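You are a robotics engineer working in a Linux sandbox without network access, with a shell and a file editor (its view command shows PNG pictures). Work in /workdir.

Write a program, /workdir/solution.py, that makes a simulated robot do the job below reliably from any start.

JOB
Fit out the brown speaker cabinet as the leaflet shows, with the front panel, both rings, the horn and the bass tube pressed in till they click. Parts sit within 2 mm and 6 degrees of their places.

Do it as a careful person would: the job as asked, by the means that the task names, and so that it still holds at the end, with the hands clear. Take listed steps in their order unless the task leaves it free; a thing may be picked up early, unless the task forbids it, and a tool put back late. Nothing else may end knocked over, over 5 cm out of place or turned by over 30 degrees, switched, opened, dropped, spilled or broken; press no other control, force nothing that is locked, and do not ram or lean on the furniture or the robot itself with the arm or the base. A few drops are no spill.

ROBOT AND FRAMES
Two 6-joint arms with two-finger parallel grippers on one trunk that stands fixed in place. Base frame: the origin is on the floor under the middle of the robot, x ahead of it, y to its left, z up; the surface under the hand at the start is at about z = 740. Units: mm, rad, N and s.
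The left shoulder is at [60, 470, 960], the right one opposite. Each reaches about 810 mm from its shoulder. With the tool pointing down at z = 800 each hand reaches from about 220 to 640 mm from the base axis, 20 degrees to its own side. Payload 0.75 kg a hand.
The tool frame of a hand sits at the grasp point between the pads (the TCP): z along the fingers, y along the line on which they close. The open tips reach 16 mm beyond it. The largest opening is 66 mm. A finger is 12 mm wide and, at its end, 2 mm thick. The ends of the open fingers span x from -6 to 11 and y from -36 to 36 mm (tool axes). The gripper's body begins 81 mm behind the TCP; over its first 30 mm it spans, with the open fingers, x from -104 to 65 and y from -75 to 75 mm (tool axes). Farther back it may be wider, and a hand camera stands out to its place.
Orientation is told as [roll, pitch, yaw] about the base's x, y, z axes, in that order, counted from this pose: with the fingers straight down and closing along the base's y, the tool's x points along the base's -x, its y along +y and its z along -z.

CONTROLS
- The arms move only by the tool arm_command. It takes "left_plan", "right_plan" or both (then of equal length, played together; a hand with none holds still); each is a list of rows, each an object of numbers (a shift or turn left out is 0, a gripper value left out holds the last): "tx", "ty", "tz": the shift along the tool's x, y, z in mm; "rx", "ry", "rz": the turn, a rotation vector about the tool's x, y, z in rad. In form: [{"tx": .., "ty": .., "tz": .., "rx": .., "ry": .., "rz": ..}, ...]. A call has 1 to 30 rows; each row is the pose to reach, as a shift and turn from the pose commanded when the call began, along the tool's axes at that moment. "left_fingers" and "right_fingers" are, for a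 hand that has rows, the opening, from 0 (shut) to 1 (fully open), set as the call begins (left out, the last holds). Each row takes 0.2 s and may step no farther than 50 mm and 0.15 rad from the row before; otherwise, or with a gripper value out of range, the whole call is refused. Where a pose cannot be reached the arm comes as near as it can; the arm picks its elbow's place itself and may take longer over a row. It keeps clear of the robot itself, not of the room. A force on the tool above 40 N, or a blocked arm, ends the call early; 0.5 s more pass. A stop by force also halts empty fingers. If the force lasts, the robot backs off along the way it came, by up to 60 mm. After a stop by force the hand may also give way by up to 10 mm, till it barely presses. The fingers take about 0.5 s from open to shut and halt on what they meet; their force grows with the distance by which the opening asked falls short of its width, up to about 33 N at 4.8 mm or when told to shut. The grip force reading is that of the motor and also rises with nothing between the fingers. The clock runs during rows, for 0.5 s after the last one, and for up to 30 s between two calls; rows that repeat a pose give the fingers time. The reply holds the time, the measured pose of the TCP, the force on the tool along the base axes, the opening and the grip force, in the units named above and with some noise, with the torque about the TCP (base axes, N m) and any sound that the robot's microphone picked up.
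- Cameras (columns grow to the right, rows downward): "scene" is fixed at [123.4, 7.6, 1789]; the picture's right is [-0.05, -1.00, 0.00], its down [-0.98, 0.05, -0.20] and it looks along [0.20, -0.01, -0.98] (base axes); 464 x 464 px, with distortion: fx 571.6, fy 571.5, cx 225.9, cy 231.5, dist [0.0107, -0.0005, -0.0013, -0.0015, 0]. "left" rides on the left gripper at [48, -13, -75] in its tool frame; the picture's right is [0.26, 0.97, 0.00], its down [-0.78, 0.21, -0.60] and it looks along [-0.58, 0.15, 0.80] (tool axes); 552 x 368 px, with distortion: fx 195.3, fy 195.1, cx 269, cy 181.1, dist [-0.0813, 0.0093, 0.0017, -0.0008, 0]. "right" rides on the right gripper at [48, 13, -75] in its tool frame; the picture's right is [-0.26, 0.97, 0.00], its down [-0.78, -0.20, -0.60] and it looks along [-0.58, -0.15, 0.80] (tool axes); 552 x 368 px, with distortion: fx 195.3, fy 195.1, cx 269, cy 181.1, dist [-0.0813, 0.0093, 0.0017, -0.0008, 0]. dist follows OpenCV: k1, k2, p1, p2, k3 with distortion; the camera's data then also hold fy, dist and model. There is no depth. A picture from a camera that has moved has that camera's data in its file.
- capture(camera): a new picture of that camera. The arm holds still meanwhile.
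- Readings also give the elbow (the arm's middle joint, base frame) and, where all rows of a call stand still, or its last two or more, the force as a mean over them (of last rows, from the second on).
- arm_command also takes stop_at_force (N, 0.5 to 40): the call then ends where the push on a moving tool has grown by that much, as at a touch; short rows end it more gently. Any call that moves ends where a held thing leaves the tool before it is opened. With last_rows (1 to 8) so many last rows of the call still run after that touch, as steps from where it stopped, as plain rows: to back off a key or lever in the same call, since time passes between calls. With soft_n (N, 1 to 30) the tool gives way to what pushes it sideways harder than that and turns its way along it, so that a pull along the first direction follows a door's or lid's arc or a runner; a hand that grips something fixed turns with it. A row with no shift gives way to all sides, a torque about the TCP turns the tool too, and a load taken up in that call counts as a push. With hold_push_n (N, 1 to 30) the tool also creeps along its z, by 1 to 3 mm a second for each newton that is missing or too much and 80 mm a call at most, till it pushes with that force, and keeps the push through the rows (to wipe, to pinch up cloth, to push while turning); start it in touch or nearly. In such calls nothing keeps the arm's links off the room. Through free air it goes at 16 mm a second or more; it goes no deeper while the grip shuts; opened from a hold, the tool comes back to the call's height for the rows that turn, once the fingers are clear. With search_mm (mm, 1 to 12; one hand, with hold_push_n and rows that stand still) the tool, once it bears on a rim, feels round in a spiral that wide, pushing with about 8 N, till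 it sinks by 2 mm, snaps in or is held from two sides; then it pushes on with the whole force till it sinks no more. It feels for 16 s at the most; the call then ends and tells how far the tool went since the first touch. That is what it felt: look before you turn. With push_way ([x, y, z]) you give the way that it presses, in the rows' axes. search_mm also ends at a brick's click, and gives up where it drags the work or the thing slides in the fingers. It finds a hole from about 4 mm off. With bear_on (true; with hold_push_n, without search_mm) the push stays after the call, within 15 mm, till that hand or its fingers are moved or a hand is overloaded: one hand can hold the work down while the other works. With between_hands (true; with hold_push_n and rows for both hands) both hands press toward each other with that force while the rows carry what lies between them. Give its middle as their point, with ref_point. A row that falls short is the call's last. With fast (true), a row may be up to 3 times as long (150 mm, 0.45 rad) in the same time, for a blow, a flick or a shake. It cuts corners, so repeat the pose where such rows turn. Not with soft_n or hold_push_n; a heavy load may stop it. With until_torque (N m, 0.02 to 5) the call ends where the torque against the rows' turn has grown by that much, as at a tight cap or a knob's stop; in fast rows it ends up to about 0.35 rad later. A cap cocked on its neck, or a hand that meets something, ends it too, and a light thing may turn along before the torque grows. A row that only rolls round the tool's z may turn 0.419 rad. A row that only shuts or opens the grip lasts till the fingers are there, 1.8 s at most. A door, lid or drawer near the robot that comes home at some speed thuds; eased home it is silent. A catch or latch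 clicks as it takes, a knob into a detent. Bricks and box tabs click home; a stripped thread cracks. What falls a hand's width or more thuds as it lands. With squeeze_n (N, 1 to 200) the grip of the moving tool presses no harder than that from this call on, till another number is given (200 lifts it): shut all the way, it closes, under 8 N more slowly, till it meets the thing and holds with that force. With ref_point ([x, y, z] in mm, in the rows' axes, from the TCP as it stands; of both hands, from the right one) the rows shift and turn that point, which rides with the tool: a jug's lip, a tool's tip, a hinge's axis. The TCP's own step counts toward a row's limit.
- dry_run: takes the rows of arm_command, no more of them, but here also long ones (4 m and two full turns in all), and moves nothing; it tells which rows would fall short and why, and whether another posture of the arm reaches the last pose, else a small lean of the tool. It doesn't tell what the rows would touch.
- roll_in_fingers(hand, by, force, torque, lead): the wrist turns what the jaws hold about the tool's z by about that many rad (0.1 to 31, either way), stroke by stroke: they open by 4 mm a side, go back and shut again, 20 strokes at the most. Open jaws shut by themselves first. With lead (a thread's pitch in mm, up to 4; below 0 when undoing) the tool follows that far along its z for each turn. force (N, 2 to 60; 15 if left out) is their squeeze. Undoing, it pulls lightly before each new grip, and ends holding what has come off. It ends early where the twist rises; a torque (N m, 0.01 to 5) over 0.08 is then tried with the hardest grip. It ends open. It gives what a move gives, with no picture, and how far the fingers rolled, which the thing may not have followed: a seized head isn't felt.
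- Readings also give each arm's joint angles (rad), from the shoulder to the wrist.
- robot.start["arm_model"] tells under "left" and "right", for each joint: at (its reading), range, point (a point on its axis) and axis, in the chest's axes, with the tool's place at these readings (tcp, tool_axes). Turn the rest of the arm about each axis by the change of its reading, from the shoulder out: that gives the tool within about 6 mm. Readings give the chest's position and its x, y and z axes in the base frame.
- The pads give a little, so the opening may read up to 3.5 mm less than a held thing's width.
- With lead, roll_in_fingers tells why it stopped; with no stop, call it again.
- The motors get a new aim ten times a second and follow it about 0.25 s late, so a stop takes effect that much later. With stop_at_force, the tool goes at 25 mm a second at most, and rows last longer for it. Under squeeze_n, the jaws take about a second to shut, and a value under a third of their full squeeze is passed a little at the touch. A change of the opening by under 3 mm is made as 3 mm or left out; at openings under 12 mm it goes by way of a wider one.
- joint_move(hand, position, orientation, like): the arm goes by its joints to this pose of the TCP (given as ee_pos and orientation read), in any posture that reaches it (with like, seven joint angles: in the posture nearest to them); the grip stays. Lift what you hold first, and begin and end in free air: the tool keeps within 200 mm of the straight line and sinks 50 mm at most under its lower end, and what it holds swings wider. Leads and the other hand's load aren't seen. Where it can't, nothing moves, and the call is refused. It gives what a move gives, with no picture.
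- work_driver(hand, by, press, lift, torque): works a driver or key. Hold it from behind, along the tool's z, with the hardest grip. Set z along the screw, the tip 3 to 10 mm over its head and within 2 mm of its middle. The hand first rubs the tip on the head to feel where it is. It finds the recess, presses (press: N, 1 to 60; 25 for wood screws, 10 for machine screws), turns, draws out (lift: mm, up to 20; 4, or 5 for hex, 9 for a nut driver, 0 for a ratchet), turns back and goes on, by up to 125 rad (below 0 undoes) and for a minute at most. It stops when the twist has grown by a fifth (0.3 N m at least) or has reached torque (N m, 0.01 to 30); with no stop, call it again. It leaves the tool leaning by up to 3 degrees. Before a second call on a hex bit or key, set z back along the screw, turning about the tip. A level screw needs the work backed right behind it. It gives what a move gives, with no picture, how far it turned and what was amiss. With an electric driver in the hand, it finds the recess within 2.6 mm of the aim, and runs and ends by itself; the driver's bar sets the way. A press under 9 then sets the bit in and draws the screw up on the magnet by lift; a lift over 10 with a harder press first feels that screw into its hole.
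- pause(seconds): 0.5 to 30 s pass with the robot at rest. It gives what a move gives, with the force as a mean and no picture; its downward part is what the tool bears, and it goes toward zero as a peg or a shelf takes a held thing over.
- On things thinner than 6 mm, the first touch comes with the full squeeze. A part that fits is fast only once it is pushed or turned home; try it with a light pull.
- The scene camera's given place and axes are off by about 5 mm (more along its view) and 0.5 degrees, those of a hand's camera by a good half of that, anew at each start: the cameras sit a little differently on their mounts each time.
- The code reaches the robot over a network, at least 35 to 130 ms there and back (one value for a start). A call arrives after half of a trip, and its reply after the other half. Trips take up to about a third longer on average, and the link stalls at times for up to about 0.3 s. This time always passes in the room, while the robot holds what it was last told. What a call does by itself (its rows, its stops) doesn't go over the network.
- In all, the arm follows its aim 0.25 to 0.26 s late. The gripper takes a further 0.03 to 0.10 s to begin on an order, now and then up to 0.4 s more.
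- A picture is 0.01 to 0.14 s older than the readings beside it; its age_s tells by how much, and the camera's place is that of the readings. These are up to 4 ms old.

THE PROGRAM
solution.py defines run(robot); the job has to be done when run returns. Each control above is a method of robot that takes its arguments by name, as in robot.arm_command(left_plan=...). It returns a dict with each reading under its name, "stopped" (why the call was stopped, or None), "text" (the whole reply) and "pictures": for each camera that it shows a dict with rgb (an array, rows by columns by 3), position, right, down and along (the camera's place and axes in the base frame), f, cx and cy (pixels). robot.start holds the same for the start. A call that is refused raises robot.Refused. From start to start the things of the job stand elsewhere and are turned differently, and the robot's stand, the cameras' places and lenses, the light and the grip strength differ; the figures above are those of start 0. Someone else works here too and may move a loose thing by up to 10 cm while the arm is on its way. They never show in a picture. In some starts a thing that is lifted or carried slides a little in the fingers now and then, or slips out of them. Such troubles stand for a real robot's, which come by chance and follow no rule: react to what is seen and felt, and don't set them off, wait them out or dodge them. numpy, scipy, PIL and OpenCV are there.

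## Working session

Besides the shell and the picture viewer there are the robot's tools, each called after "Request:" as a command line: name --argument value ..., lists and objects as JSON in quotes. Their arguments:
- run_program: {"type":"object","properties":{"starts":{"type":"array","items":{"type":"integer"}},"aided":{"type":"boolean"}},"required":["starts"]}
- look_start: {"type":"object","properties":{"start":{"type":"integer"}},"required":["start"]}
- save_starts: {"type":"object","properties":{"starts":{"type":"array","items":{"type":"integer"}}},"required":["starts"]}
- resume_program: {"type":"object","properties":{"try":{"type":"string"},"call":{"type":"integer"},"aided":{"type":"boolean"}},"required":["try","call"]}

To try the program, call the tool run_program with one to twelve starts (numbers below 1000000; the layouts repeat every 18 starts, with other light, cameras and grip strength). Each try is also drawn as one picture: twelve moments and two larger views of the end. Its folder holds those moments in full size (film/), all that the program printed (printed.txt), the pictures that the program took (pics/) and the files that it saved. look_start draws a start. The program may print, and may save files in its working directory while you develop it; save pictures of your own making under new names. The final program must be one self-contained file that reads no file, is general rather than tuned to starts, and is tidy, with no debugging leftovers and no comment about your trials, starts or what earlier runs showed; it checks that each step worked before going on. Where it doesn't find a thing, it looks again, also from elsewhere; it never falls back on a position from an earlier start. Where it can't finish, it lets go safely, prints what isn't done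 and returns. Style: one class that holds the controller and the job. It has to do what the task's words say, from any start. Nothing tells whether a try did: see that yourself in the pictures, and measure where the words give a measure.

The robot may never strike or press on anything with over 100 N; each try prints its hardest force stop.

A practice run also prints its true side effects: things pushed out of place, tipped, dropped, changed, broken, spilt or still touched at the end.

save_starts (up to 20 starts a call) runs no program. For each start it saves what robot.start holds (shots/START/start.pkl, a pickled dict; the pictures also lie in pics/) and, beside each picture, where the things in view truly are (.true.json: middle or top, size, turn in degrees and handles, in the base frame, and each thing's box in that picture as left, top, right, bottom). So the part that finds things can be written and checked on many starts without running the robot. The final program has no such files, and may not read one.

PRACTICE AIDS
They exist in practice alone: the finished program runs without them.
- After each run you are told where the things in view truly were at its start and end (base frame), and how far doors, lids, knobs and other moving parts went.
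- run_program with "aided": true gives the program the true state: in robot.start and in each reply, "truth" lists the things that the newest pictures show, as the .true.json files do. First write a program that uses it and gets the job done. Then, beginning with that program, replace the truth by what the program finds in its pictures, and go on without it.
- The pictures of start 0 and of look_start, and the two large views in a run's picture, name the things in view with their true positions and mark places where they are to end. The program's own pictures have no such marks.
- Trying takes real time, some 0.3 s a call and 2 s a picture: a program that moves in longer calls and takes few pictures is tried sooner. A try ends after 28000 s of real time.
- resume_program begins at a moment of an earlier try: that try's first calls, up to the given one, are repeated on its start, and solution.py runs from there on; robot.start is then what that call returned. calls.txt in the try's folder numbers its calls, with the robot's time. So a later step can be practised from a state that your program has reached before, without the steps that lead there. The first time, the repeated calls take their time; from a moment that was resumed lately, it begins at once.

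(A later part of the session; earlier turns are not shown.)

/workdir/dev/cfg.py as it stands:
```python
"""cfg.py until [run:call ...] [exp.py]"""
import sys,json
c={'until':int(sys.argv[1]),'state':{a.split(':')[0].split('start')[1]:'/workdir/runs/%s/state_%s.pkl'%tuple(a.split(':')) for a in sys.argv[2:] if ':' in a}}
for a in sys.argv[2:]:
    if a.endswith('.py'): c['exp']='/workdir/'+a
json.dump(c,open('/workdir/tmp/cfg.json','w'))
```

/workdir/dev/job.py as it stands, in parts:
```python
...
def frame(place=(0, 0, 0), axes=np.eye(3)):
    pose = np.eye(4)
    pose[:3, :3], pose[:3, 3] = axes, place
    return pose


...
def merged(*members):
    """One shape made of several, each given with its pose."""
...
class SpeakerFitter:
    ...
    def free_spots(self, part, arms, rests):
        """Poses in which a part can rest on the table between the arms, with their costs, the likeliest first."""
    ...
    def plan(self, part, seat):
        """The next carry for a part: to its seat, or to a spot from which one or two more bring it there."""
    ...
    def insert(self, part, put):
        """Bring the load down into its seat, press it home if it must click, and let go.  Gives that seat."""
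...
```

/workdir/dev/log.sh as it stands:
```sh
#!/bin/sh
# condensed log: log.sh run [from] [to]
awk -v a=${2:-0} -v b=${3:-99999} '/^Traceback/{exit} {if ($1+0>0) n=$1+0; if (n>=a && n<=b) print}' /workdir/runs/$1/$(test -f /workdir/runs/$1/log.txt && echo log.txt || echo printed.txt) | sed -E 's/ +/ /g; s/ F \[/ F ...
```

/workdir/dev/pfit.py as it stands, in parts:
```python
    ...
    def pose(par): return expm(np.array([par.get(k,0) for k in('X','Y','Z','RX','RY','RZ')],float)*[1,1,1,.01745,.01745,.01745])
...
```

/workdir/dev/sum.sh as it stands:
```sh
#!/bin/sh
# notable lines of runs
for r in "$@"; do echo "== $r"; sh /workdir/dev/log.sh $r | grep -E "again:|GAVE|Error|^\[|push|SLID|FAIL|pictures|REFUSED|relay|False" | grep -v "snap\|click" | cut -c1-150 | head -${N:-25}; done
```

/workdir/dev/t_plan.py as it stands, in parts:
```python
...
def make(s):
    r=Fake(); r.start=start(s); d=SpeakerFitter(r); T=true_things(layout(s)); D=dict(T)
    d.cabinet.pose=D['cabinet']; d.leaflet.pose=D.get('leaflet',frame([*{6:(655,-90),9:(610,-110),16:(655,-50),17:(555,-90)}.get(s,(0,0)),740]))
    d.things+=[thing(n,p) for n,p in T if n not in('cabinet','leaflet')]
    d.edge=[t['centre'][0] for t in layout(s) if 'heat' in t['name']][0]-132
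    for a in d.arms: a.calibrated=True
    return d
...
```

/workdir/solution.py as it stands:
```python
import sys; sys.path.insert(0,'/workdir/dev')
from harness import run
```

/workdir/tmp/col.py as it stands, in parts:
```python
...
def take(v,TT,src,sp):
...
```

```bash
cd /workdir/dev; cat > ../tmp/flat.py <<'E'
import sys; sys.path.insert(0,'/workdir/dev')
from t_plan import *
def job2(a):
    s,name,k=a
    d=make(s); rng=np.random.default_rng(s); out=[]
    for nm,u,z in STEPS:
        part=[t for t in d.things if t.name==nm][0]; seat=frame((u,0,z))
        if nm==name: break
        d.things=[t for t in d.things if t is not part]; d.cabinet.form=merged((d.cabinet.form,frame()),(part.form,seat))
    part.falls=TUMBLES[name]; part.rest=TUMBLES[name][k]
    sp=d.free_spots(part,d.arms,[part.rest]); part.pose=sp[0][1]; t0=time.time()
    txt=f'{s} {name} {k} at {part.pose[:2,3].round()}'
    for leg in range(4):
        p=d.plan(part,seat)
        if p.cost==np.inf: txt+=' FAIL'; break
        tl=lambda P: np.arccos(-(P@p.take.grasp.tool)[2,2].clip(-1,1))/DEGREE
        txt+=f" {p.take.arm.hand[0]}{tl(p.take.pose):.0f}/{tl(p.put.pose):.0f}:{p.cost:.0f}"
        if p.rest is None: break
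        part.pose=p.put.pose; part.rest=p.rest
    return txt+' %.0fs'%(time.time()-t0)
if __name__=='__main__':
    J=[(s,n,k) for n in sys.argv[1:] for k in range(len(TUMBLES[n])) for s in (0,2,4)]
    with Pool(2) as P:
        for r in P.imap(job2,J): print(r,flush=True)
E
export OMP_NUM_THREADS=1; timeout 550 python3 ../tmp/flat.py brace woofer tweeter ring horn tube foam board panel
```

```text
0 brace 0 at [443. -41.] FAIL 132s
2 brace 0 at [315.   1.] l30/60:24 r0/0:2 9s
4 brace 0 at [391.   8.] l30/60:26 r6/6:2 3s
0 woofer 0 at [283. -75.] r33/34:10 3s
2 woofer 0 at [316.  28.] l40/29:10 2s
4 woofer 0 at [283.  23.] l33/34:10 2s
0 woofer 1 at [291. -88.] FAIL 0s
2 woofer 1 at [275.  24.] FAIL 0s
4 woofer 1 at [291.  36.] FAIL 0s
0 tweeter 0 at [273. -83.] FAIL 0s
2 tweeter 0 at [285.  24.] FAIL 1s
4 tweeter 0 at [309.  31.] r26/52:19 7s
0 tweeter 1 at [278. -81.] FAIL 0s
2 tweeter 1 at [287.  20.] FAIL 0s
4 tweeter 1 at [280.  31.] FAIL 0s
0 ring 0 at [299.  77.] FAIL 0s
2 ring 0 at [307.  29.] FAIL 0s
4 ring 0 at [304. -16.] l45/45:13 6s
0 ring 1 at [299.  88.] FAIL 0s
2 ring 1 at [299.  48.] FAIL 0s
4 ring 1 at [331. -12.] FAIL 0s
0 horn 0 at [291. -87.] FAIL 0s
2 horn 0 at [307.  31.] FAIL 0s
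4 horn 0 at [297.  24.] FAIL 0s
0 horn 1 at [283. -80.] FAIL 0s
2 horn 1 at [283.  24.] FAIL 0s
4 horn 1 at [291.  36.] FAIL 0s
0 tube 0 at [291.  80.] FAIL 0s
2 tube 0 at [283.  40.] FAIL 0s
4 tube 0 at [315.  12.] FAIL 0s
0 foam 0 at [275.  82.] FAIL 0s
2 foam 0 at [341.  24.] FAIL 0s
4 foam 0 at [350.  25.] r42/48:23 r0/0:9 6s
0 foam 1 at [283. -82.] FAIL 0s
2 foam 1 at [314.  48.] FAIL 0s
4 foam 1 at [368.  29.] FAIL 0s
0 board 0 at [283. -54.] FAIL 0s
2 board 0 at [331.  14.] l59/48:67 r0/0:2 5s
4 board 0 at [292.  38.] FAIL 0s
0 board 1 at [339. -74.] FAIL 0s
2 board 1 at [283.  34.] FAIL 0s
4 board 1 at [282.  30.] FAIL 0s
0 board 2 at [257.  64.] FAIL 0s
2 board 2 at [291.  14.] l53/45:18 r6/6:3 2s
4 board 2 at [312.  36.] FAIL 0s
0 board 3 at [281.  70.] FAIL 0s
2 board 3 at [291.  26.] FAIL 0s
4 board 3 at [303.  35.] FAIL 0s
0 board 4 at [291. -64.] FAIL 0s
2 board 4 at [291.  24.] FAIL 0s
4 board 4 at [307.  28.] FAIL 0s
0 panel 0 at [387. -80.] FAIL 0s
2 panel 0 at [267.  48.] FAIL 0s
4 panel 0 at [283.  28.] FAIL 0s
0 panel 1 at [387. -64.] FAIL 0s
2 panel 1 at [251.  48.] FAIL 0s
4 panel 1 at [267.  28.] FAIL 0s
```

```bash
cd /workdir; python3 dev/cfg.py 12 044_start38:163 044_start40:99 044_start47:417
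```

```text
(no output)
```

Request:
resume_program --try "044_start40" --call 99 --aided true

```text
start 40: the program ran to its end; ended at 1067 s after 675 calls; force stops 0; side effects: none; picture: runs/045_start40/film.png
truly, at the start (base frame, mm): brown speaker cabinet middle [408.0, -143.0, 771.0], turned -93.0 degrees; green crossover board middle [298.0, 31.0, 751.0], turned -49.0 degrees; foam block middle [535.0, 155.0, 758.0], turned -144.0 degrees; cabinet brace middle [477.0, 61.0, 768.0], turned -99.0 degrees; cabinet brace middle [524.0, 53.0, 768.0], turned -99.0 degrees; woofer middle [293.0, -350.0, 756.0], turned 70.0 degrees; woofer middle [519.0, -353.0, 756.0], turned -142.0 degrees; tweeter middle [326.0, -419.0, 752.0], turned 106.0 degrees; grey front panel middle [429.0, -266.0, 748.0], turned -88.0 degrees; silver trim ring middle [322.0, -45.0, 745.0], turned -94.0 degrees; silver trim ring middle [421.0, -33.0, 745.0], turned 65.0 degrees; red tweeter horn middle [518.0, -40.0, 747.0], turned 96.0 degrees; black bass tube middle [395.0, 80.0, 754.0], turned -109.0 degrees; brace stand middle [500.0, 57.0, 748.0], turned -99.0 degrees; black heat sink middle [375.0, 245.0, 758.0], turned -82.0 degrees; red fuse middle [310.0, 295.0, 756.0], turned -90.0 degrees
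truly, at the end (base frame, mm): brown speaker cabinet middle [407.0, -142.0, 771.0], turned -93.0 degrees; woofer middle [371.0, -140.0, 804.0], turned 79.0 degrees; woofer middle [472.0, -145.0, 804.0], turned 29.0 degrees; tweeter middle [421.0, -142.0, 812.0], turned 137.0 degrees; grey front panel middle [407.0, -142.0, 804.0], turned -93.0 degrees; silver trim ring middle [370.0, -140.0, 817.0], turned -165.0 degrees; silver trim ring middle [472.0, -145.0, 817.0], turned 25.0 degrees; red tweeter horn middle [421.0, -142.0, 819.0], turned -94.0 degrees; black bass tube middle [321.0, -137.0, 798.0], turned -80.0 degrees; mixer chassis middle [375.0, 580.0, 764.0], turned -90.0 degrees; black keypad middle [418.0, -695.0, 783.0], turned -90.0 degrees; red front cover middle [445.0, -695.0, 780.0], turned -90.0 degrees; blue capacitor middle [305.0, 415.0, 756.0], turned -55.0 degrees; corroded phone board middle [456.0, -590.0, 755.0], turned -90.0 degrees; blue board rest middle [455.0, -590.0, 746.0], turned -90.0 degrees; small phone screen middle [467.0, -695.0, 782.0], turned -90.0 degrees
Trying again: the ring has slid in the fingers.
 774  1067s pictures 123 real 928 cpu 58 MB 342
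```

```bash
cd /workdir; sh dev/log.sh 045_start40 99 125 | head; sh dev/sum.sh 045_start40
```

```text
99 STATE 0 brace
99 STATE again
103 sight cabinet q0.87 n595 [-0.2 1.3 0.3][-0.1 0 -0.3] T[408 -141 771] y-93 t0 z[740, 802]
103 seated q87/82 [0 0.2 0.1][0 -0.2 -0.2] T[342 -138 771] y-93 t0 z[748, 795]
104 seated q86/82 [0 0.4 0.1][0 -0.2 -0.2] T[342 -138 771] y-93 t0 z[748, 795]
104 STATE 1 brace
104 plan brace 13.3 left w58 tilt 18 drop 0 relay [388.7 12] (3s)
110 sight brace q0.93 n174 [-4 -0.7 1.4][0 0.2 0.1] T[521 52 768] y-99 t0 z[745, 792]
118 lower left 0 calls 4 miss [0.9 0.6 0][0 -0.1 -0.1] F[-0.4 0.9 1]
119 shut w57.3 33.0
== 045_start40
104 plan brace 13.3 left w58 tilt 18 drop 0 relay [388.7 12] (3s)
194 plan foam 16.2 left w38 tilt 0 drop 0 relay [364.7 12] (2s)
212 load SLID q58/73 [1.3 0.1 -1][-0.3 0.7 -0.3] w30 T[538 154 784] y-146 t1 z[765, 802]
214 load SLID q67/73 [-0.2 -0.4 0.2][0.5 -1.3 1.2] w30 T[362 12 804] y-121 t1 z[786, 823]
248 load SLID q67/72 [-0.5 0.3 0.3][0.1 -0.6 0.4] w29.2 T[479 -142 857] y-93 t0 z[839, 875]
284 push
300 push
347 load SLID q64/71 [-0.5 0.3 -0.3][-2.3 -1.8 -1.4] w22.2 T[392 -141 786] y-93 t1 z[774, 797]
400 push
439 load SLID q60/67/66/66/57/67/55/43 [-0.5 0 -0.4][-0.5 -2.5 0] w30.4 T[423 -148 855] y131 t1 z[843, 867]
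556 load SLID q54/76 [-1.1 -0.1 2.9][0.1 -1.5 0] w36.7 T[423 -141 864] y-94 t2 z[856, 872]
602 load SLID q55/65/66/65/64/42/33/35 [-0.3 -0.2 -1.5][0.7 1.6 0] w57.7 T[322 -44 769] y-94 t0 z[764, 774]
640 load SLID q68/73 [1 -0.2 -0.1][0.1 -0.5 0] w57.7 T[420 -33 768] y65 t0 z[763, 773]
654 load SLID q54/60/56/59/57/43/42/43 [-3.6 -0.6 4.8][0.3 -5.5 0] w57.7 T[473 -144 832] y10 t0 z[827, 838]
Trying again: the ring has slid in the fingers.
686 plan tube 14 left w32 tilt 42 drop 0 relay [284.7 -12] (3s)
702 load SLID q69/76 [-1.7 -0.3 -0.6][0.3 -1.2 0.3] w30.8 T[395 74 785] y-110 t85 z[768, 803]
754 push
774 pictures 123 MB 342
```

Request:
resume_program --try "044_start47" --call 417 --aided true

```text
start 47: the program ran to its end; ended at 1159 s after 336 calls; force stops 0; side effects: none; picture: runs/046_start47/film.png
truly, at the start (base frame, mm): brown speaker cabinet middle [438.0, -215.0, 771.0], turned -92.0 degrees; green crossover board middle [360.0, 26.0, 751.0], turned 94.0 degrees; foam block middle [395.0, 125.0, 758.0], turned -8.0 degrees; cabinet brace middle [451.0, 40.0, 768.0], turned -81.0 degrees; cabinet brace middle [499.0, 47.0, 768.0], turned -81.0 degrees; woofer middle [363.0, -466.0, 756.0], turned 146.0 degrees; woofer middle [539.0, -434.0, 756.0], turned 66.0 degrees; tweeter middle [655.0, -427.0, 752.0], turned 79.0 degrees; grey front panel middle [497.0, -343.0, 748.0], turned -91.0 degrees; silver trim ring middle [343.0, -113.0, 745.0], turned -94.0 degrees; silver trim ring middle [440.0, -117.0, 745.0], turned 105.0 degrees; red tweeter horn middle [556.0, -127.0, 747.0], turned 59.0 degrees; black bass tube middle [539.0, 163.0, 754.0], turned -177.0 degrees; black heat sink middle [425.0, 195.0, 758.0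], turned -82.0 degrees; brace stand middle [475.0, 44.0, 748.0], turned -81.0 degrees; red fuse middle [360.0, 245.0, 756.0], turned -90.0 degrees
truly, at the end (base frame, mm): brown speaker cabinet middle [438.0, -214.0, 771.0], turned -92.0 degrees; woofer middle [401.0, -213.0, 804.0], turned -173.0 degrees; woofer middle [504.0, -217.0, 804.0], turned 4.0 degrees; tweeter middle [452.0, -215.0, 812.0], turned -24.0 degrees; grey front panel middle [438.0, -214.0, 804.0], turned -92.0 degrees; silver trim ring middle [401.0, -212.0, 817.0], turned -160.0 degrees; silver trim ring middle [503.0, -217.0, 817.0], turned -154.0 degrees; red tweeter horn middle [452.0, -215.0, 819.0], turned -85.0 degrees; black bass tube middle [352.0, -211.0, 798.0], turned -59.0 degrees; black keypad middle [468.0, -745.0, 783.0], turned -90.0 degrees; orange scrap tray middle [495.0, -550.0, 751.0], turned -90.0 degrees; corroded phone board middle [506.0, -640.0, 755.0], turned -90.0 degrees; blue board rest middle [505.0, -640.0, 746.0], turned -90.0 degrees; red front cover middle [495.0, -745.0, 780.0], turned -90.0 degrees; small phone screen middle [517.0, -745.0, 782.0], turned -90.0 degrees; phone holder middle [495.0, -745.0, 762.0], turned -90.0 degrees
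 753  1159s pictures 123 real 536 cpu 41 MB 333
```

```bash
cd /workdir; cp solution.py dev/stub.py; cp dev/job.py solution.py; tail -3 solution.py
```

```text
def run(robot):
    SpeakerFitter(robot).work()
```

Request:
run_program --starts '[200,207]'

```text
start 200: the program ran to its end; ended at 1184 s after 912 calls; force stops 0; side effects: none; picture: runs/047_start200/film.png
truly, at the start (base frame, mm): brown speaker cabinet middle [401.0, -48.0, 771.0], turned -91.0 degrees; green crossover board middle [348.0, 176.0, 751.0], turned -110.0 degrees; foam block middle [361.0, 248.0, 758.0], turned 1.0 degrees; cabinet brace middle [459.0, 137.0, 768.0], turned -101.0 degrees; cabinet brace middle [506.0, 128.0, 768.0], turned -101.0 degrees; woofer middle [281.0, -343.0, 756.0], turned -43.0 degrees; woofer middle [500.0, -309.0, 756.0], turned 167.0 degrees; tweeter middle [333.0, -252.0, 752.0], turned -8.0 degrees; grey front panel middle [416.0, -151.0, 748.0], turned -82.0 degrees; silver trim ring middle [299.0, 86.0, 745.0], turned -78.0 degrees; silver trim ring middle [391.0, 53.0, 745.0], turned -92.0 degrees; red tweeter horn middle [465.0, 41.0, 747.0], turned 95.0 degrees; black bass tube middle [464.0, 276.0, 754.0], turned -49.0 degrees; black heat sink middle [375.0, 345.0, 758.0], turned -82.0 degrees; brace stand middle [483.0, 132.0, 748.0], turned -101.0 degrees; red fuse middle [310.0, 395.0, 756.0], turned -90.0 degrees
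truly, at the end (base frame, mm): brown speaker cabinet middle [401.0, -52.0, 771.0], turned -91.0 degrees; woofer middle [467.0, -53.0, 804.0], turned 83.0 degrees; woofer middle [364.0, -51.0, 804.0], turned -143.0 degrees; tweeter middle [416.0, -52.0, 812.0], turned 0.0 degrees; grey front panel middle [401.0, -52.0, 804.0], turned -91.0 degrees; silver trim ring middle [466.0, -53.0, 817.0], turned -98.0 degrees; silver trim ring middle [364.0, -51.0, 817.0], turned -70.0 degrees; red tweeter horn middle [415.0, -52.0, 819.0], turned 114.0 degrees; black bass tube middle [315.0, -49.0, 798.0], turned -93.0 degrees; black keypad middle [418.0, -595.0, 783.0], turned -90.0 degrees; red front cover middle [445.0, -595.0, 780.0], turned -90.0 degrees; small phone screen middle [467.0, -595.0, 782.0], turned -90.0 degrees; phone holder middle [445.0, -595.0, 762.0], turned -90.0 degrees; grey parts rest middle [430.0, -700.0, 746.0], turned -90.0 degrees; fuse stand middle [310.0, 395.0, 746.0], turned -90.0 degrees; corroded phone board middle [456.0, -490.0, 755.0], turned -90.0 degrees
Trying again: the brace catches on its way in.
Trying again: the brace catches on its way in.
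Trying again: the board catches on its way in.
Trying again: the left arm can't reach that far.
Trying again: the left arm can't reach that far.
The cabinet is fitted out.

start 207: the program ran to its end; ended at 1084 s after 817 calls; force stops 0; side effects: none; picture: runs/047_start207/film.png
truly, at the start (base frame, mm): brown speaker cabinet middle [471.0, -146.0, 771.0], turned -93.0 degrees; green crossover board middle [374.0, 33.0, 751.0], turned 144.0 degrees; foam block middle [423.0, 181.0, 758.0], turned -137.0 degrees; cabinet brace middle [522.0, 57.0, 768.0], turned -101.0 degrees; cabinet brace middle [569.0, 47.0, 768.0], turned -101.0 degrees; woofer middle [354.0, -347.0, 756.0], turned 136.0 degrees; woofer middle [497.0, -400.0, 756.0], turned 12.0 degrees; tweeter middle [450.0, -321.0, 752.0], turned -94.0 degrees; grey front panel middle [470.0, -257.0, 748.0], turned -90.0 degrees; silver trim ring middle [370.0, -46.0, 745.0], turned -87.0 degrees; silver trim ring middle [467.0, -32.0, 745.0], turned -87.0 degrees; red tweeter horn middle [539.0, -32.0, 747.0], turned -70.0 degrees; black bass tube middle [448.0, 57.0, 754.0], turned 123.0 degrees; black heat sink middle [425.0, 245.0, 758.0], turned -82.0 degrees; red fuse middle [360.0, 295.0, 756.0], turned -90.0 degrees; fuse stand middle [360.0, 295.0, 746.0], turned -90.0 degrees
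truly, at the end (base frame, mm): brown speaker cabinet middle [472.0, -145.0, 771.0], turned -94.0 degrees; woofer middle [537.0, -148.0, 804.0], turned 90.0 degrees; woofer middle [435.0, -142.0, 804.0], turned 41.0 degrees; tweeter middle [486.0, -145.0, 812.0], turned -73.0 degrees; grey front panel middle [472.0, -145.0, 804.0], turned -94.0 degrees; silver trim ring middle [435.0, -142.0, 817.0], turned -154.0 degrees; silver trim ring middle [537.0, -149.0, 817.0], turned -104.0 degrees; red tweeter horn middle [486.0, -146.0, 819.0], turned -85.0 degrees; black bass tube middle [386.0, -139.0, 798.0], turned 53.0 degrees; black keypad middle [468.0, -695.0, 783.0], turned -90.0 degrees; red front cover middle [495.0, -695.0, 780.0], turned -90.0 degrees; corroded phone board middle [506.0, -590.0, 755.0], turned -90.0 degrees; blue capacitor middle [355.0, 360.0, 756.0], turned -140.0 degrees; blue board rest middle [505.0, -590.0, 746.0], turned -90.0 degrees; small phone screen middle [517.0, -695.0, 782.0], turned -90.0 degrees; phone holder middle [495.0, -695.0, 762.0], turned -90.0 degrees
Trying again: the foam wasn't where it had been seen.
Trying again: the woofer has slipped out of the fingers.
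The cabinet is fitted out.
```

View /workdir/runs/047_start200/film.png

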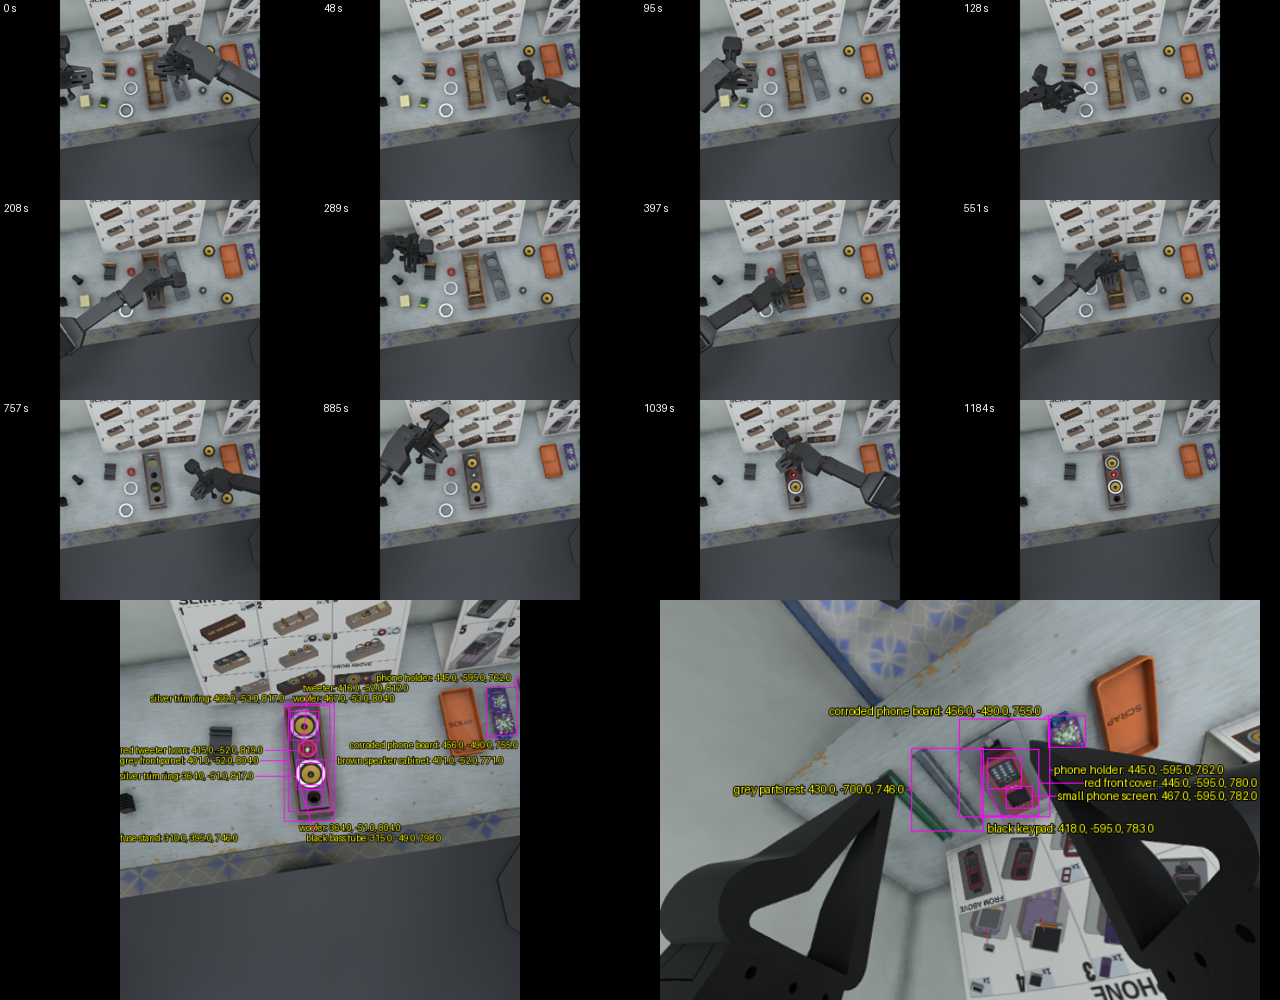

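```bash
cd /workdir; ls runs/047_start200; ls runs/047_start200/pics | wc -l; head -5 runs/047_start200/calls.txt; cp solution.py dev/fallback1.py; cp dev/stub.py solution.py; python3 dev/cfg.py 12; df -h /workdir | tail -1
```

```text
calls.txt
film
film.png
pics
printed.txt
solution.py
286
1 1.1 s joint_move
2 1.9 s joint_move
3 6.9 s arm_command
4 8.9 s arm_command
5 9.0 s capture
/dev/vda        252G  7.0G   75G   9% /
```

Request:
run_program --starts '[55,57,59,60,61,62,67,69]' --aided true

```text
start 55: the program ran to its end; ended at 1275 s after 925 calls; force stops 0; side effects: none; picture: runs/048_start55/film.png
truly, at the start (base frame, mm): brown speaker cabinet middle [404.0, -158.0, 771.0], turned -94.0 degrees; green crossover board middle [326.0, 110.0, 751.0], turned -36.0 degrees; foam block middle [403.0, 51.0, 758.0], turned -66.0 degrees; cabinet brace middle [461.0, 40.0, 768.0], turned -90.0 degrees; cabinet brace middle [509.0, 40.0, 768.0], turned -90.0 degrees; woofer middle [320.0, -409.0, 756.0], turned 57.0 degrees; woofer middle [414.0, -375.0, 756.0], turned 90.0 degrees; tweeter middle [582.0, -308.0, 752.0], turned -97.0 degrees; grey front panel middle [390.0, -273.0, 748.0], turned -87.0 degrees; silver trim ring middle [329.0, -50.0, 745.0], turned -95.0 degrees; silver trim ring middle [414.0, -40.0, 745.0], turned -84.0 degrees; red tweeter horn middle [497.0, -71.0, 747.0], turned -87.0 degrees; black bass tube middle [488.0, 127.0, 754.0], turned 176.0 degrees; brace stand middle [485.0, 40.0, 748.0], turned -90.0 degrees; speaker leaflet middle [604.0, -49.0, 887.0], turned -90.0 degrees; orange scrap tray middle [445.0, -500.0, 751.0], turned -90.0 degrees
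truly, at the end (base frame, mm): brown speaker cabinet middle [406.0, -156.0, 771.0], turned -94.0 degrees; woofer middle [471.0, -161.0, 804.0], turned 178.0 degrees; woofer middle [369.0, -153.0, 804.0], turned 127.0 degrees; tweeter middle [420.0, -157.0, 812.0], turned -148.0 degrees; grey front panel middle [406.0, -156.0, 804.0], turned -94.0 degrees; silver trim ring middle [369.0, -154.0, 817.0], turned -155.0 degrees; silver trim ring middle [471.0, -161.0, 817.0], turned -96.0 degrees; red tweeter horn middle [420.0, -157.0, 819.0], turned 129.0 degrees; black bass tube middle [320.0, -150.0, 798.0], turned 111.0 degrees; black keypad middle [418.0, -695.0, 783.0], turned -90.0 degrees; mixer chassis middle [375.0, 580.0, 764.0], turned -90.0 degrees; red front cover middle [445.0, -695.0, 780.0], turned -90.0 degrees; corroded phone board middle [456.0, -590.0, 755.0], turned -90.0 degrees; blue capacitor middle [305.0, 415.0, 756.0], turned -55.0 degrees; blue board rest middle [455.0, -590.0, 746.0], turned -90.0 degrees; small phone screen middle [467.0, -695.0, 782.0], turned -90.0 degrees
Trying again: the tweeter isn't seen in the fingers.
Trying again: the tweeter isn't seen in the fingers.
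Trying again: the woofer has slipped out of the fingers.
 925  1275s pictures 146 real 1461 cpu 169 MB 456

start 57: the program ran to its end; ended at 921 s after 641 calls; force stops 0; side effects: none; picture: runs/048_start57/film.png
truly, at the start (base frame, mm): brown speaker cabinet middle [427.0, -9.0, 771.0], turned -91.0 degrees; green crossover board middle [363.0, 205.0, 751.0], turned -172.0 degrees; foam block middle [299.0, 267.0, 758.0], turned -96.0 degrees; cabinet brace middle [485.0, 229.0, 768.0], turned -82.0 degrees; cabinet brace middle [532.0, 236.0, 768.0], turned -82.0 degrees; woofer middle [380.0, -250.0, 756.0], turned 68.0 degrees; woofer middle [495.0, -265.0, 756.0], turned 95.0 degrees; tweeter middle [289.0, -254.0, 752.0], turned -166.0 degrees; grey front panel middle [395.0, -135.0, 748.0], turned -78.0 degrees; silver trim ring middle [295.0, 81.0, 745.0], turned -98.0 degrees; silver trim ring middle [390.0, 122.0, 745.0], turned -101.0 degrees; red tweeter horn middle [468.0, 134.0, 747.0], turned -111.0 degrees; black bass tube middle [295.0, 178.0, 754.0], turned 102.0 degrees; orange scrap tray middle [445.0, -350.0, 751.0], turned -90.0 degrees; speaker leaflet middle [631.0, 30.0, 887.0], turned -90.0 degrees; brace stand middle [508.0, 232.0, 748.0], turned -82.0 degrees
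truly, at the end (base frame, mm): brown speaker cabinet middle [428.0, -9.0, 771.0], turned -91.0 degrees; woofer middle [392.0, -9.0, 804.0], turned 80.0 degrees; woofer middle [493.0, -10.0, 804.0], turned 50.0 degrees; tweeter middle [443.0, -9.0, 812.0], turned -88.0 degrees; grey front panel middle [428.0, -9.0, 804.0], turned -91.0 degrees; silver trim ring middle [391.0, -9.0, 817.0], turned -65.0 degrees; silver trim ring middle [493.0, -10.0, 817.0], turned -21.0 degrees; red tweeter horn middle [442.0, -9.0, 819.0], turned -97.0 degrees; black bass tube middle [342.0, -9.0, 798.0], turned 92.0 degrees; blue capacitor middle [305.0, 510.0, 756.0], turned -140.0 degrees; black keypad middle [418.0, -545.0, 783.0], turned -90.0 degrees; radio module middle [375.0, 540.0, 748.0], turned -96.0 degrees; red front cover middle [445.0, -545.0, 780.0], turned -90.0 degrees; red fuse middle [310.0, 445.0, 756.0], turned -90.0 degrees; fuse stand middle [310.0, 445.0, 746.0], turned -90.0 degrees; small phone screen middle [467.0, -545.0, 782.0], turned -90.0 degrees
 641   921s pictures 101 real 1113 cpu 126 MB 379

start 59: the program ran to its end; ended at 1262 s after 891 calls; force stops 0; side effects: none; picture: runs/048_start59/film.png
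truly, at the start (base frame, mm): brown speaker cabinet middle [520.0, -61.0, 771.0], turned -95.0 degrees; green crossover board middle [431.0, 137.0, 751.0], turned -65.0 degrees; foam block middle [496.0, 159.0, 758.0], turned 84.0 degrees; cabinet brace middle [559.0, 180.0, 768.0], turned -84.0 degrees; cabinet brace middle [607.0, 185.0, 768.0], turned -84.0 degrees; woofer middle [482.0, -297.0, 756.0], turned 69.0 degrees; woofer middle [583.0, -282.0, 756.0], turned 60.0 degrees; tweeter middle [403.0, -277.0, 752.0], turned 99.0 degrees; grey front panel middle [535.0, -192.0, 748.0], turned -92.0 degrees; silver trim ring middle [402.0, 49.0, 745.0], turned -15.0 degrees; silver trim ring middle [487.0, 63.0, 745.0], turned -91.0 degrees; red tweeter horn middle [572.0, 45.0, 747.0], turned 48.0 degrees; black bass tube middle [395.0, 274.0, 754.0], turned -135.0 degrees; black heat sink middle [475.0, 345.0, 758.0], turned -82.0 degrees; orange scrap tray middle [545.0, -400.0, 751.0], turned -90.0 degrees
truly, at the end (base frame, mm): brown speaker cabinet middle [519.0, -60.0, 771.0], turned -95.0 degrees; woofer middle [483.0, -57.0, 804.0], turned 85.0 degrees; woofer middle [584.0, -66.0, 804.0], turned 28.0 degrees; tweeter middle [533.0, -61.0, 812.0], turned -33.0 degrees; grey front panel middle [519.0, -60.0, 804.0], turned -95.0 degrees; silver trim ring middle [482.0, -57.0, 817.0], turned -105.0 degrees; silver trim ring middle [584.0, -66.0, 817.0], turned 0.0 degrees; red tweeter horn middle [533.0, -62.0, 819.0], turned 73.0 degrees; black bass tube middle [434.0, -53.0, 798.0], turned 73.0 degrees; black keypad middle [518.0, -595.0, 783.0], turned -90.0 degrees; red fuse middle [410.0, 395.0, 756.0], turned -90.0 degrees; red front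 cover middle [545.0, -595.0, 780.0], turned -90.0 degrees; fuse stand middle [410.0, 395.0, 746.0], turned -90.0 degrees; phone holder middle [545.0, -595.0, 762.0], turned -90.0 degrees; small phone screen middle [567.0, -595.0, 782.0], turned -90.0 degrees; grey parts rest middle [530.0, -700.0, 746.0], turned -90.0 degrees
Trying again: the brace catches on its way in.
Trying again: the brace catches on its way in.
Trying again: the board wasn't where it had been seen.
Trying again: the tweeter has slipped out of the fingers.
 891  1262s pictures 140 real 1418 cpu 147 MB 392

start 60: the program ran to its end; ended at 781 s after 581 calls; force stops 0; side effects: none; picture: runs/048_start60/film.png
truly, at the start (base frame, mm): brown speaker cabinet middle [495.0, -159.0, 771.0], turned -92.0 degrees; green crossover board middle [448.0, 48.0, 751.0], turned 62.0 degrees; foam block middle [392.0, 144.0, 758.0], turned 161.0 degrees; cabinet brace middle [524.0, 91.0, 768.0], turned -108.0 degrees; cabinet brace middle [570.0, 76.0, 768.0], turned -108.0 degrees; woofer middle [579.0, -351.0, 756.0], turned -48.0 degrees; woofer middle [415.0, -367.0, 756.0], turned -173.0 degrees; tweeter middle [494.0, -346.0, 752.0], turned 90.0 degrees; grey front panel middle [523.0, -252.0, 748.0], turned -91.0 degrees; silver trim ring middle [394.0, -51.0, 745.0], turned -83.0 degrees; silver trim ring middle [520.0, -36.0, 745.0], turned 178.0 degrees; red tweeter horn middle [606.0, -17.0, 747.0], turned -92.0 degrees; black bass tube middle [562.0, 184.0, 754.0], turned 0.0 degrees; red fuse middle [410.0, 295.0, 756.0], turned -90.0 degrees; black heat sink middle [475.0, 245.0, 758.0], turned -82.0 degrees; fuse stand middle [410.0, 295.0, 746.0],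 turned -90.0 degrees
truly, at the end (base frame, mm): brown speaker cabinet middle [495.0, -159.0, 771.0], turned -92.0 degrees; green crossover board middle [480.0, -159.0, 769.0], turned -92.0 degrees; foam block middle [567.0, -162.0, 766.0], turned 89.0 degrees; cabinet brace middle [429.0, -157.0, 771.0], turned -92.0 degrees; woofer middle [560.0, -161.0, 804.0], turned -73.0 degrees; woofer middle [458.0, -158.0, 804.0], turned -141.0 degrees; tweeter middle [509.0, -160.0, 812.0], turned 116.0 degrees; grey front panel middle [495.0, -159.0, 804.0], turned -92.0 degrees; silver trim ring middle [394.0, -51.0, 745.0], turned -83.0 degrees; silver trim ring middle [520.0, -36.0, 745.0], turned 178.0 degrees; red tweeter horn middle [606.0, -17.0, 747.0], turned -92.0 degrees; black bass tube middle [562.0, 184.0, 754.0], turned 0.0 degrees; speaker leaflet middle [722.0, -98.0, 887.0], turned -92.0 degrees; brace stand middle [543.0, 86.0, 748.0], turned -109.0 degrees; orange scrap tray middle [545.0, -500.0, 751.0], turned -90.0 degrees; radio module middle [475.0, 390.0, 748.0], turned -96.0 degrees
Trying again: the tweeter has slid in the fingers.
Trying again: no way is found to bring the horn to its place.
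Trying again: no way is found to bring the horn to its place.
Trying again: no way is found to bring the horn to its place.
Trying again: no way is found to bring the horn to its place.
Trying again: no way is found to bring the horn to its place.
Trying again: no way is found to bring the horn to its place.
Trying again: no way is found to bring the horn to its place.
 581   781s pictures 95 real 923 cpu 107 MB 283

start 61: the program ran to its end; ended at 1174 s after 786 calls; force stops 0; side effects: none; picture: runs/048_start61/film.png
truly, at the start (base frame, mm): brown speaker cabinet middle [457.0, -40.0, 771.0], turned -86.0 degrees; green crossover board middle [378.0, 126.0, 751.0], turned -79.0 degrees; foam block middle [546.0, 219.0, 758.0], turned 128.0 degrees; cabinet brace middle [523.0, 137.0, 768.0], turned -90.0 degrees; cabinet brace middle [571.0, 137.0, 768.0], turned -90.0 degrees; woofer middle [323.0, -230.0, 756.0], turned -3.0 degrees; woofer middle [485.0, -303.0, 756.0], turned -57.0 degrees; tweeter middle [652.0, -247.0, 752.0], turned -9.0 degrees; grey front panel middle [425.0, -142.0, 748.0], turned -95.0 degrees; silver trim ring middle [365.0, 55.0, 745.0], turned -90.0 degrees; silver trim ring middle [456.0, 74.0, 745.0], turned -77.0 degrees; red tweeter horn middle [555.0, 63.0, 747.0], turned -62.0 degrees; black bass tube middle [444.0, 189.0, 754.0], turned -171.0 degrees; black heat sink middle [425.0, 345.0, 758.0], turned -82.0 degrees; brace stand middle [547.0, 137.0, 748.0], turned -90.0 degrees; red fuse middle [360.0, 395.0, 756.0], turned -90.0 degrees
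truly, at the end (base frame, mm): brown speaker cabinet middle [457.0, -42.0, 771.0], turned -85.0 degrees; woofer middle [522.0, -36.0, 804.0], turned 91.0 degrees; woofer middle [420.0, -45.0, 804.0], turned -25.0 degrees; tweeter middle [471.0, -40.0, 812.0], turned 92.0 degrees; grey front panel middle [457.0, -42.0, 804.0], turned -85.0 degrees; silver trim ring middle [420.0, -45.0, 817.0], turned 147.0 degrees; silver trim ring middle [522.0, -37.0, 817.0], turned -61.0 degrees; red tweeter horn middle [471.0, -41.0, 819.0], turned -48.0 degrees; black bass tube middle [371.0, -49.0, 798.0], turned 81.0 degrees; black keypad middle [468.0, -595.0, 783.0], turned -90.0 degrees; red front cover middle [495.0, -595.0, 780.0], turned -90.0 degrees; small phone screen middle [517.0, -595.0, 782.0], turned -90.0 degrees; fuse stand middle [360.0, 395.0, 746.0], turned -90.0 degrees; phone holder middle [495.0, -595.0, 762.0], turned -90.0 degrees; grey parts rest middle [480.0, -700.0, 746.0], turned -90.0 degrees; corroded phone board middle [506.0, -490.0, 755.0], turned -90.0 degrees
Trying again: the left arm can't reach that far.
Trying again: the left hand is held up.
 786  1174s pictures 119 real 1314 cpu 155 MB 410

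start 62: the program ran to its end; ended at 1135 s after 798 calls; force stops 0; side effects: none; picture: runs/048_start62/film.png
truly, at the start (base frame, mm): brown speaker cabinet middle [438.0, -157.0, 771.0], turned -88.0 degrees; green crossover board middle [378.0, 59.0, 751.0], turned 134.0 degrees; foam block middle [356.0, 225.0, 758.0], turned -150.0 degrees; cabinet brace middle [517.0, 56.0, 768.0], turned -85.0 degrees; cabinet brace middle [565.0, 60.0, 768.0], turned -85.0 degrees; woofer middle [360.0, -433.0, 756.0], turned -17.0 degrees; woofer middle [619.0, -388.0, 756.0], turned -176.0 degrees; tweeter middle [533.0, -328.0, 752.0], turned -20.0 degrees; grey front panel middle [441.0, -249.0, 748.0], turned -89.0 degrees; silver trim ring middle [355.0, -23.0, 745.0], turned -22.0 degrees; silver trim ring middle [454.0, -42.0, 745.0], turned -76.0 degrees; red tweeter horn middle [545.0, -74.0, 747.0], turned -107.0 degrees; black bass tube middle [450.0, 98.0, 754.0], turned -137.0 degrees; brace stand middle [541.0, 58.0, 748.0], turned -85.0 degrees; black heat sink middle [425.0, 245.0, 758.0], turned -82.0 degrees; red fuse middle [360.0, 295.0, 756.0], turned -90.0 degrees
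truly, at the end (base frame, mm): brown speaker cabinet middle [438.0, -156.0, 771.0], turned -88.0 degrees; woofer middle [401.0, -157.0, 804.0], turned 22.0 degrees; woofer middle [503.0, -153.0, 804.0], turned -132.0 degrees; tweeter middle [452.0, -155.0, 812.0], turned 49.0 degrees; grey front panel middle [438.0, -156.0, 804.0], turned -88.0 degrees; silver trim ring middle [401.0, -157.0, 817.0], turned -68.0 degrees; silver trim ring middle [503.0, -153.0, 817.0], turned -99.0 degrees; red tweeter horn middle [452.0, -155.0, 819.0], turned -25.0 degrees; black bass tube middle [352.0, -159.0, 798.0], turned 62.0 degrees; mixer chassis middle [425.0, 580.0, 764.0], turned -90.0 degrees; black keypad middle [468.0, -695.0, 783.0], turned -90.0 degrees; blue capacitor middle [355.0, 415.0, 756.0], turned -55.0 degrees; red front cover middle [495.0, -695.0, 780.0], turned -90.0 degrees; corroded phone board middle [506.0, -590.0, 755.0], turned -90.0 degrees; blue board rest middle [505.0, -590.0, 746.0], turned -90.0 degrees; small phone screen middle [517.0, -695.0, 782.0], turned -90.0 degrees
Trying again: the brace has slid in the fingers.
Trying again: the brace has slid in the fingers.
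Trying again: the foam wasn't where it had been seen.
Trying again: the foam has slid in the fingers.
Trying again: the board has slid in the fingers.
 798  1135s pictures 127 real 1296 cpu 148 MB 412

start 67: the program ran to its end; ended at 1466 s after 1062 calls; force stops 0; side effects: none; picture: runs/048_start67/film.png
truly, at the start (base frame, mm): brown speaker cabinet middle [455.0, -50.0, 771.0], turned -90.0 degrees; green crossover board middle [550.0, 223.0, 751.0], turned 34.0 degrees; foam block middle [454.0, 216.0, 758.0], turned 111.0 degrees; cabinet brace middle [511.0, 140.0, 768.0], turned -90.0 degrees; cabinet brace middle [559.0, 140.0, 768.0], turned -90.0 degrees; woofer middle [300.0, -293.0, 756.0], turned 43.0 degrees; woofer middle [516.0, -256.0, 756.0], turned 55.0 degrees; tweeter middle [388.0, -237.0, 752.0], turned -112.0 degrees; grey front panel middle [436.0, -150.0, 748.0], turned -81.0 degrees; silver trim ring middle [368.0, 49.0, 745.0], turned -113.0 degrees; silver trim ring middle [458.0, 68.0, 745.0], turned -1.0 degrees; red tweeter horn middle [549.0, 39.0, 747.0], turned -95.0 degrees; black bass tube middle [360.0, 136.0, 754.0], turned -10.0 degrees; black heat sink middle [425.0, 345.0, 758.0], turned -82.0 degrees; brace stand middle [535.0, 140.0, 748.0], turned -90.0 degrees; red fuse middle [360.0, 395.0, 756.0], turned -90.0 degrees
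truly, at the end (base frame, mm): brown speaker cabinet middle [455.0, -56.0, 771.0], turned -89.0 degrees; woofer middle [417.0, -56.0, 804.0], turned 55.0 degrees; woofer middle [520.0, -55.0, 804.0], turned 115.0 degrees; tweeter middle [469.0, -56.0, 812.0], turned -102.0 degrees; grey front panel middle [455.0, -56.0, 804.0], turned -89.0 degrees; silver trim ring middle [418.0, -57.0, 817.0], turned -135.0 degrees; silver trim ring middle [520.0, -55.0, 817.0], turned 20.0 degrees; red tweeter horn middle [469.0, -56.0, 819.0], turned -71.0 degrees; black bass tube middle [369.0, -58.0, 798.0], turned 71.0 degrees; black keypad middle [468.0, -595.0, 783.0], turned -90.0 degrees; red front cover middle [495.0, -595.0, 780.0], turned -90.0 degrees; small phone screen middle [517.0, -595.0, 782.0], turned -90.0 degrees; phone holder middle [495.0, -595.0, 762.0], turned -90.0 degrees; large volume knob middle [430.0, 415.0, 748.0], turned -90.0 degrees; grey parts rest middle [480.0, -700.0, 746.0], turned -90.0 degrees; corroded phone board middle [506.0, -490.0, 755.0], turned -90.0 degrees
Trying again: the brace catches on its way in.
Trying again: the brace catches on its way in.
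Trying again: the brace catches on its way in.
Trying again: the brace has slid in the fingers.
Trying again: the brace isn't home.
Trying again: the brace has slid in the fingers.
Trying again: the brace has slid in the fingers.
Trying again: the foam has slid in the fingers.
1062  1466s pictures 162 real 1613 cpu 178 MB 422

start 69: the program ran to its end; ended at 1077 s after 813 calls; force stops 0; side effects: none; picture: runs/048_start69/film.png
truly, at the start (base frame, mm): brown speaker cabinet middle [392.0, -105.0, 771.0], turned -92.0 degrees; green crossover board middle [578.0, 171.0, 751.0], turned 89.0 degrees; foam block middle [295.0, 109.0, 758.0], turned 169.0 degrees; cabinet brace middle [389.0, 101.0, 768.0], turned -75.0 degrees; cabinet brace middle [435.0, 114.0, 768.0], turned -75.0 degrees; woofer middle [300.0, -380.0, 756.0], turned 51.0 degrees; woofer middle [408.0, -325.0, 756.0], turned 112.0 degrees; tweeter middle [568.0, -374.0, 752.0], turned 131.0 degrees; grey front panel middle [382.0, -219.0, 748.0], turned -81.0 degrees; silver trim ring middle [307.0, -8.0, 745.0], turned -107.0 degrees; silver trim ring middle [393.0, -10.0, 745.0], turned -78.0 degrees; red tweeter horn middle [465.0, 34.0, 747.0], turned -177.0 degrees; black bass tube middle [457.0, 185.0, 754.0], turned 70.0 degrees; brace stand middle [412.0, 108.0, 748.0], turned -75.0 degrees; black heat sink middle [375.0, 295.0, 758.0], turned -82.0 degrees; red fuse middle [310.0, 345.0, 756.0], turned -90.0 degrees
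truly, at the end (base frame, mm): brown speaker cabinet middle [390.0, -106.0, 771.0], turned -92.0 degrees; woofer middle [456.0, -108.0, 804.0], turned 77.0 degrees; woofer middle [353.0, -104.0, 804.0], turned 124.0 degrees; tweeter middle [405.0, -106.0, 812.0], turned 171.0 degrees; grey front panel middle [390.0, -106.0, 804.0], turned -92.0 degrees; silver trim ring middle [353.0, -104.0, 817.0], turned -174.0 degrees; silver trim ring middle [455.0, -108.0, 817.0], turned -5.0 degrees; red tweeter horn middle [404.0, -106.0, 819.0], turned 140.0 degrees; black bass tube middle [304.0, -102.0, 798.0], turned -62.0 degrees; black keypad middle [418.0, -645.0, 783.0], turned -90.0 degrees; red front cover middle [445.0, -645.0, 780.0], turned -90.0 degrees; small phone screen middle [467.0, -645.0, 782.0], turned -90.0 degrees; phone holder middle [445.0, -645.0, 762.0], turned -90.0 degrees; corroded phone board middle [456.0, -540.0, 755.0], turned -90.0 degrees; blue board rest middle [455.0, -540.0, 746.0], turned -90.0 degrees; orange scrap tray middle [445.0, -450.0, 751.0], turned -90.0 degrees
Trying again: the foam has slid in the fingers.
 813  1077s pictures 129 real 1240 cpu 133 MB 446
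```

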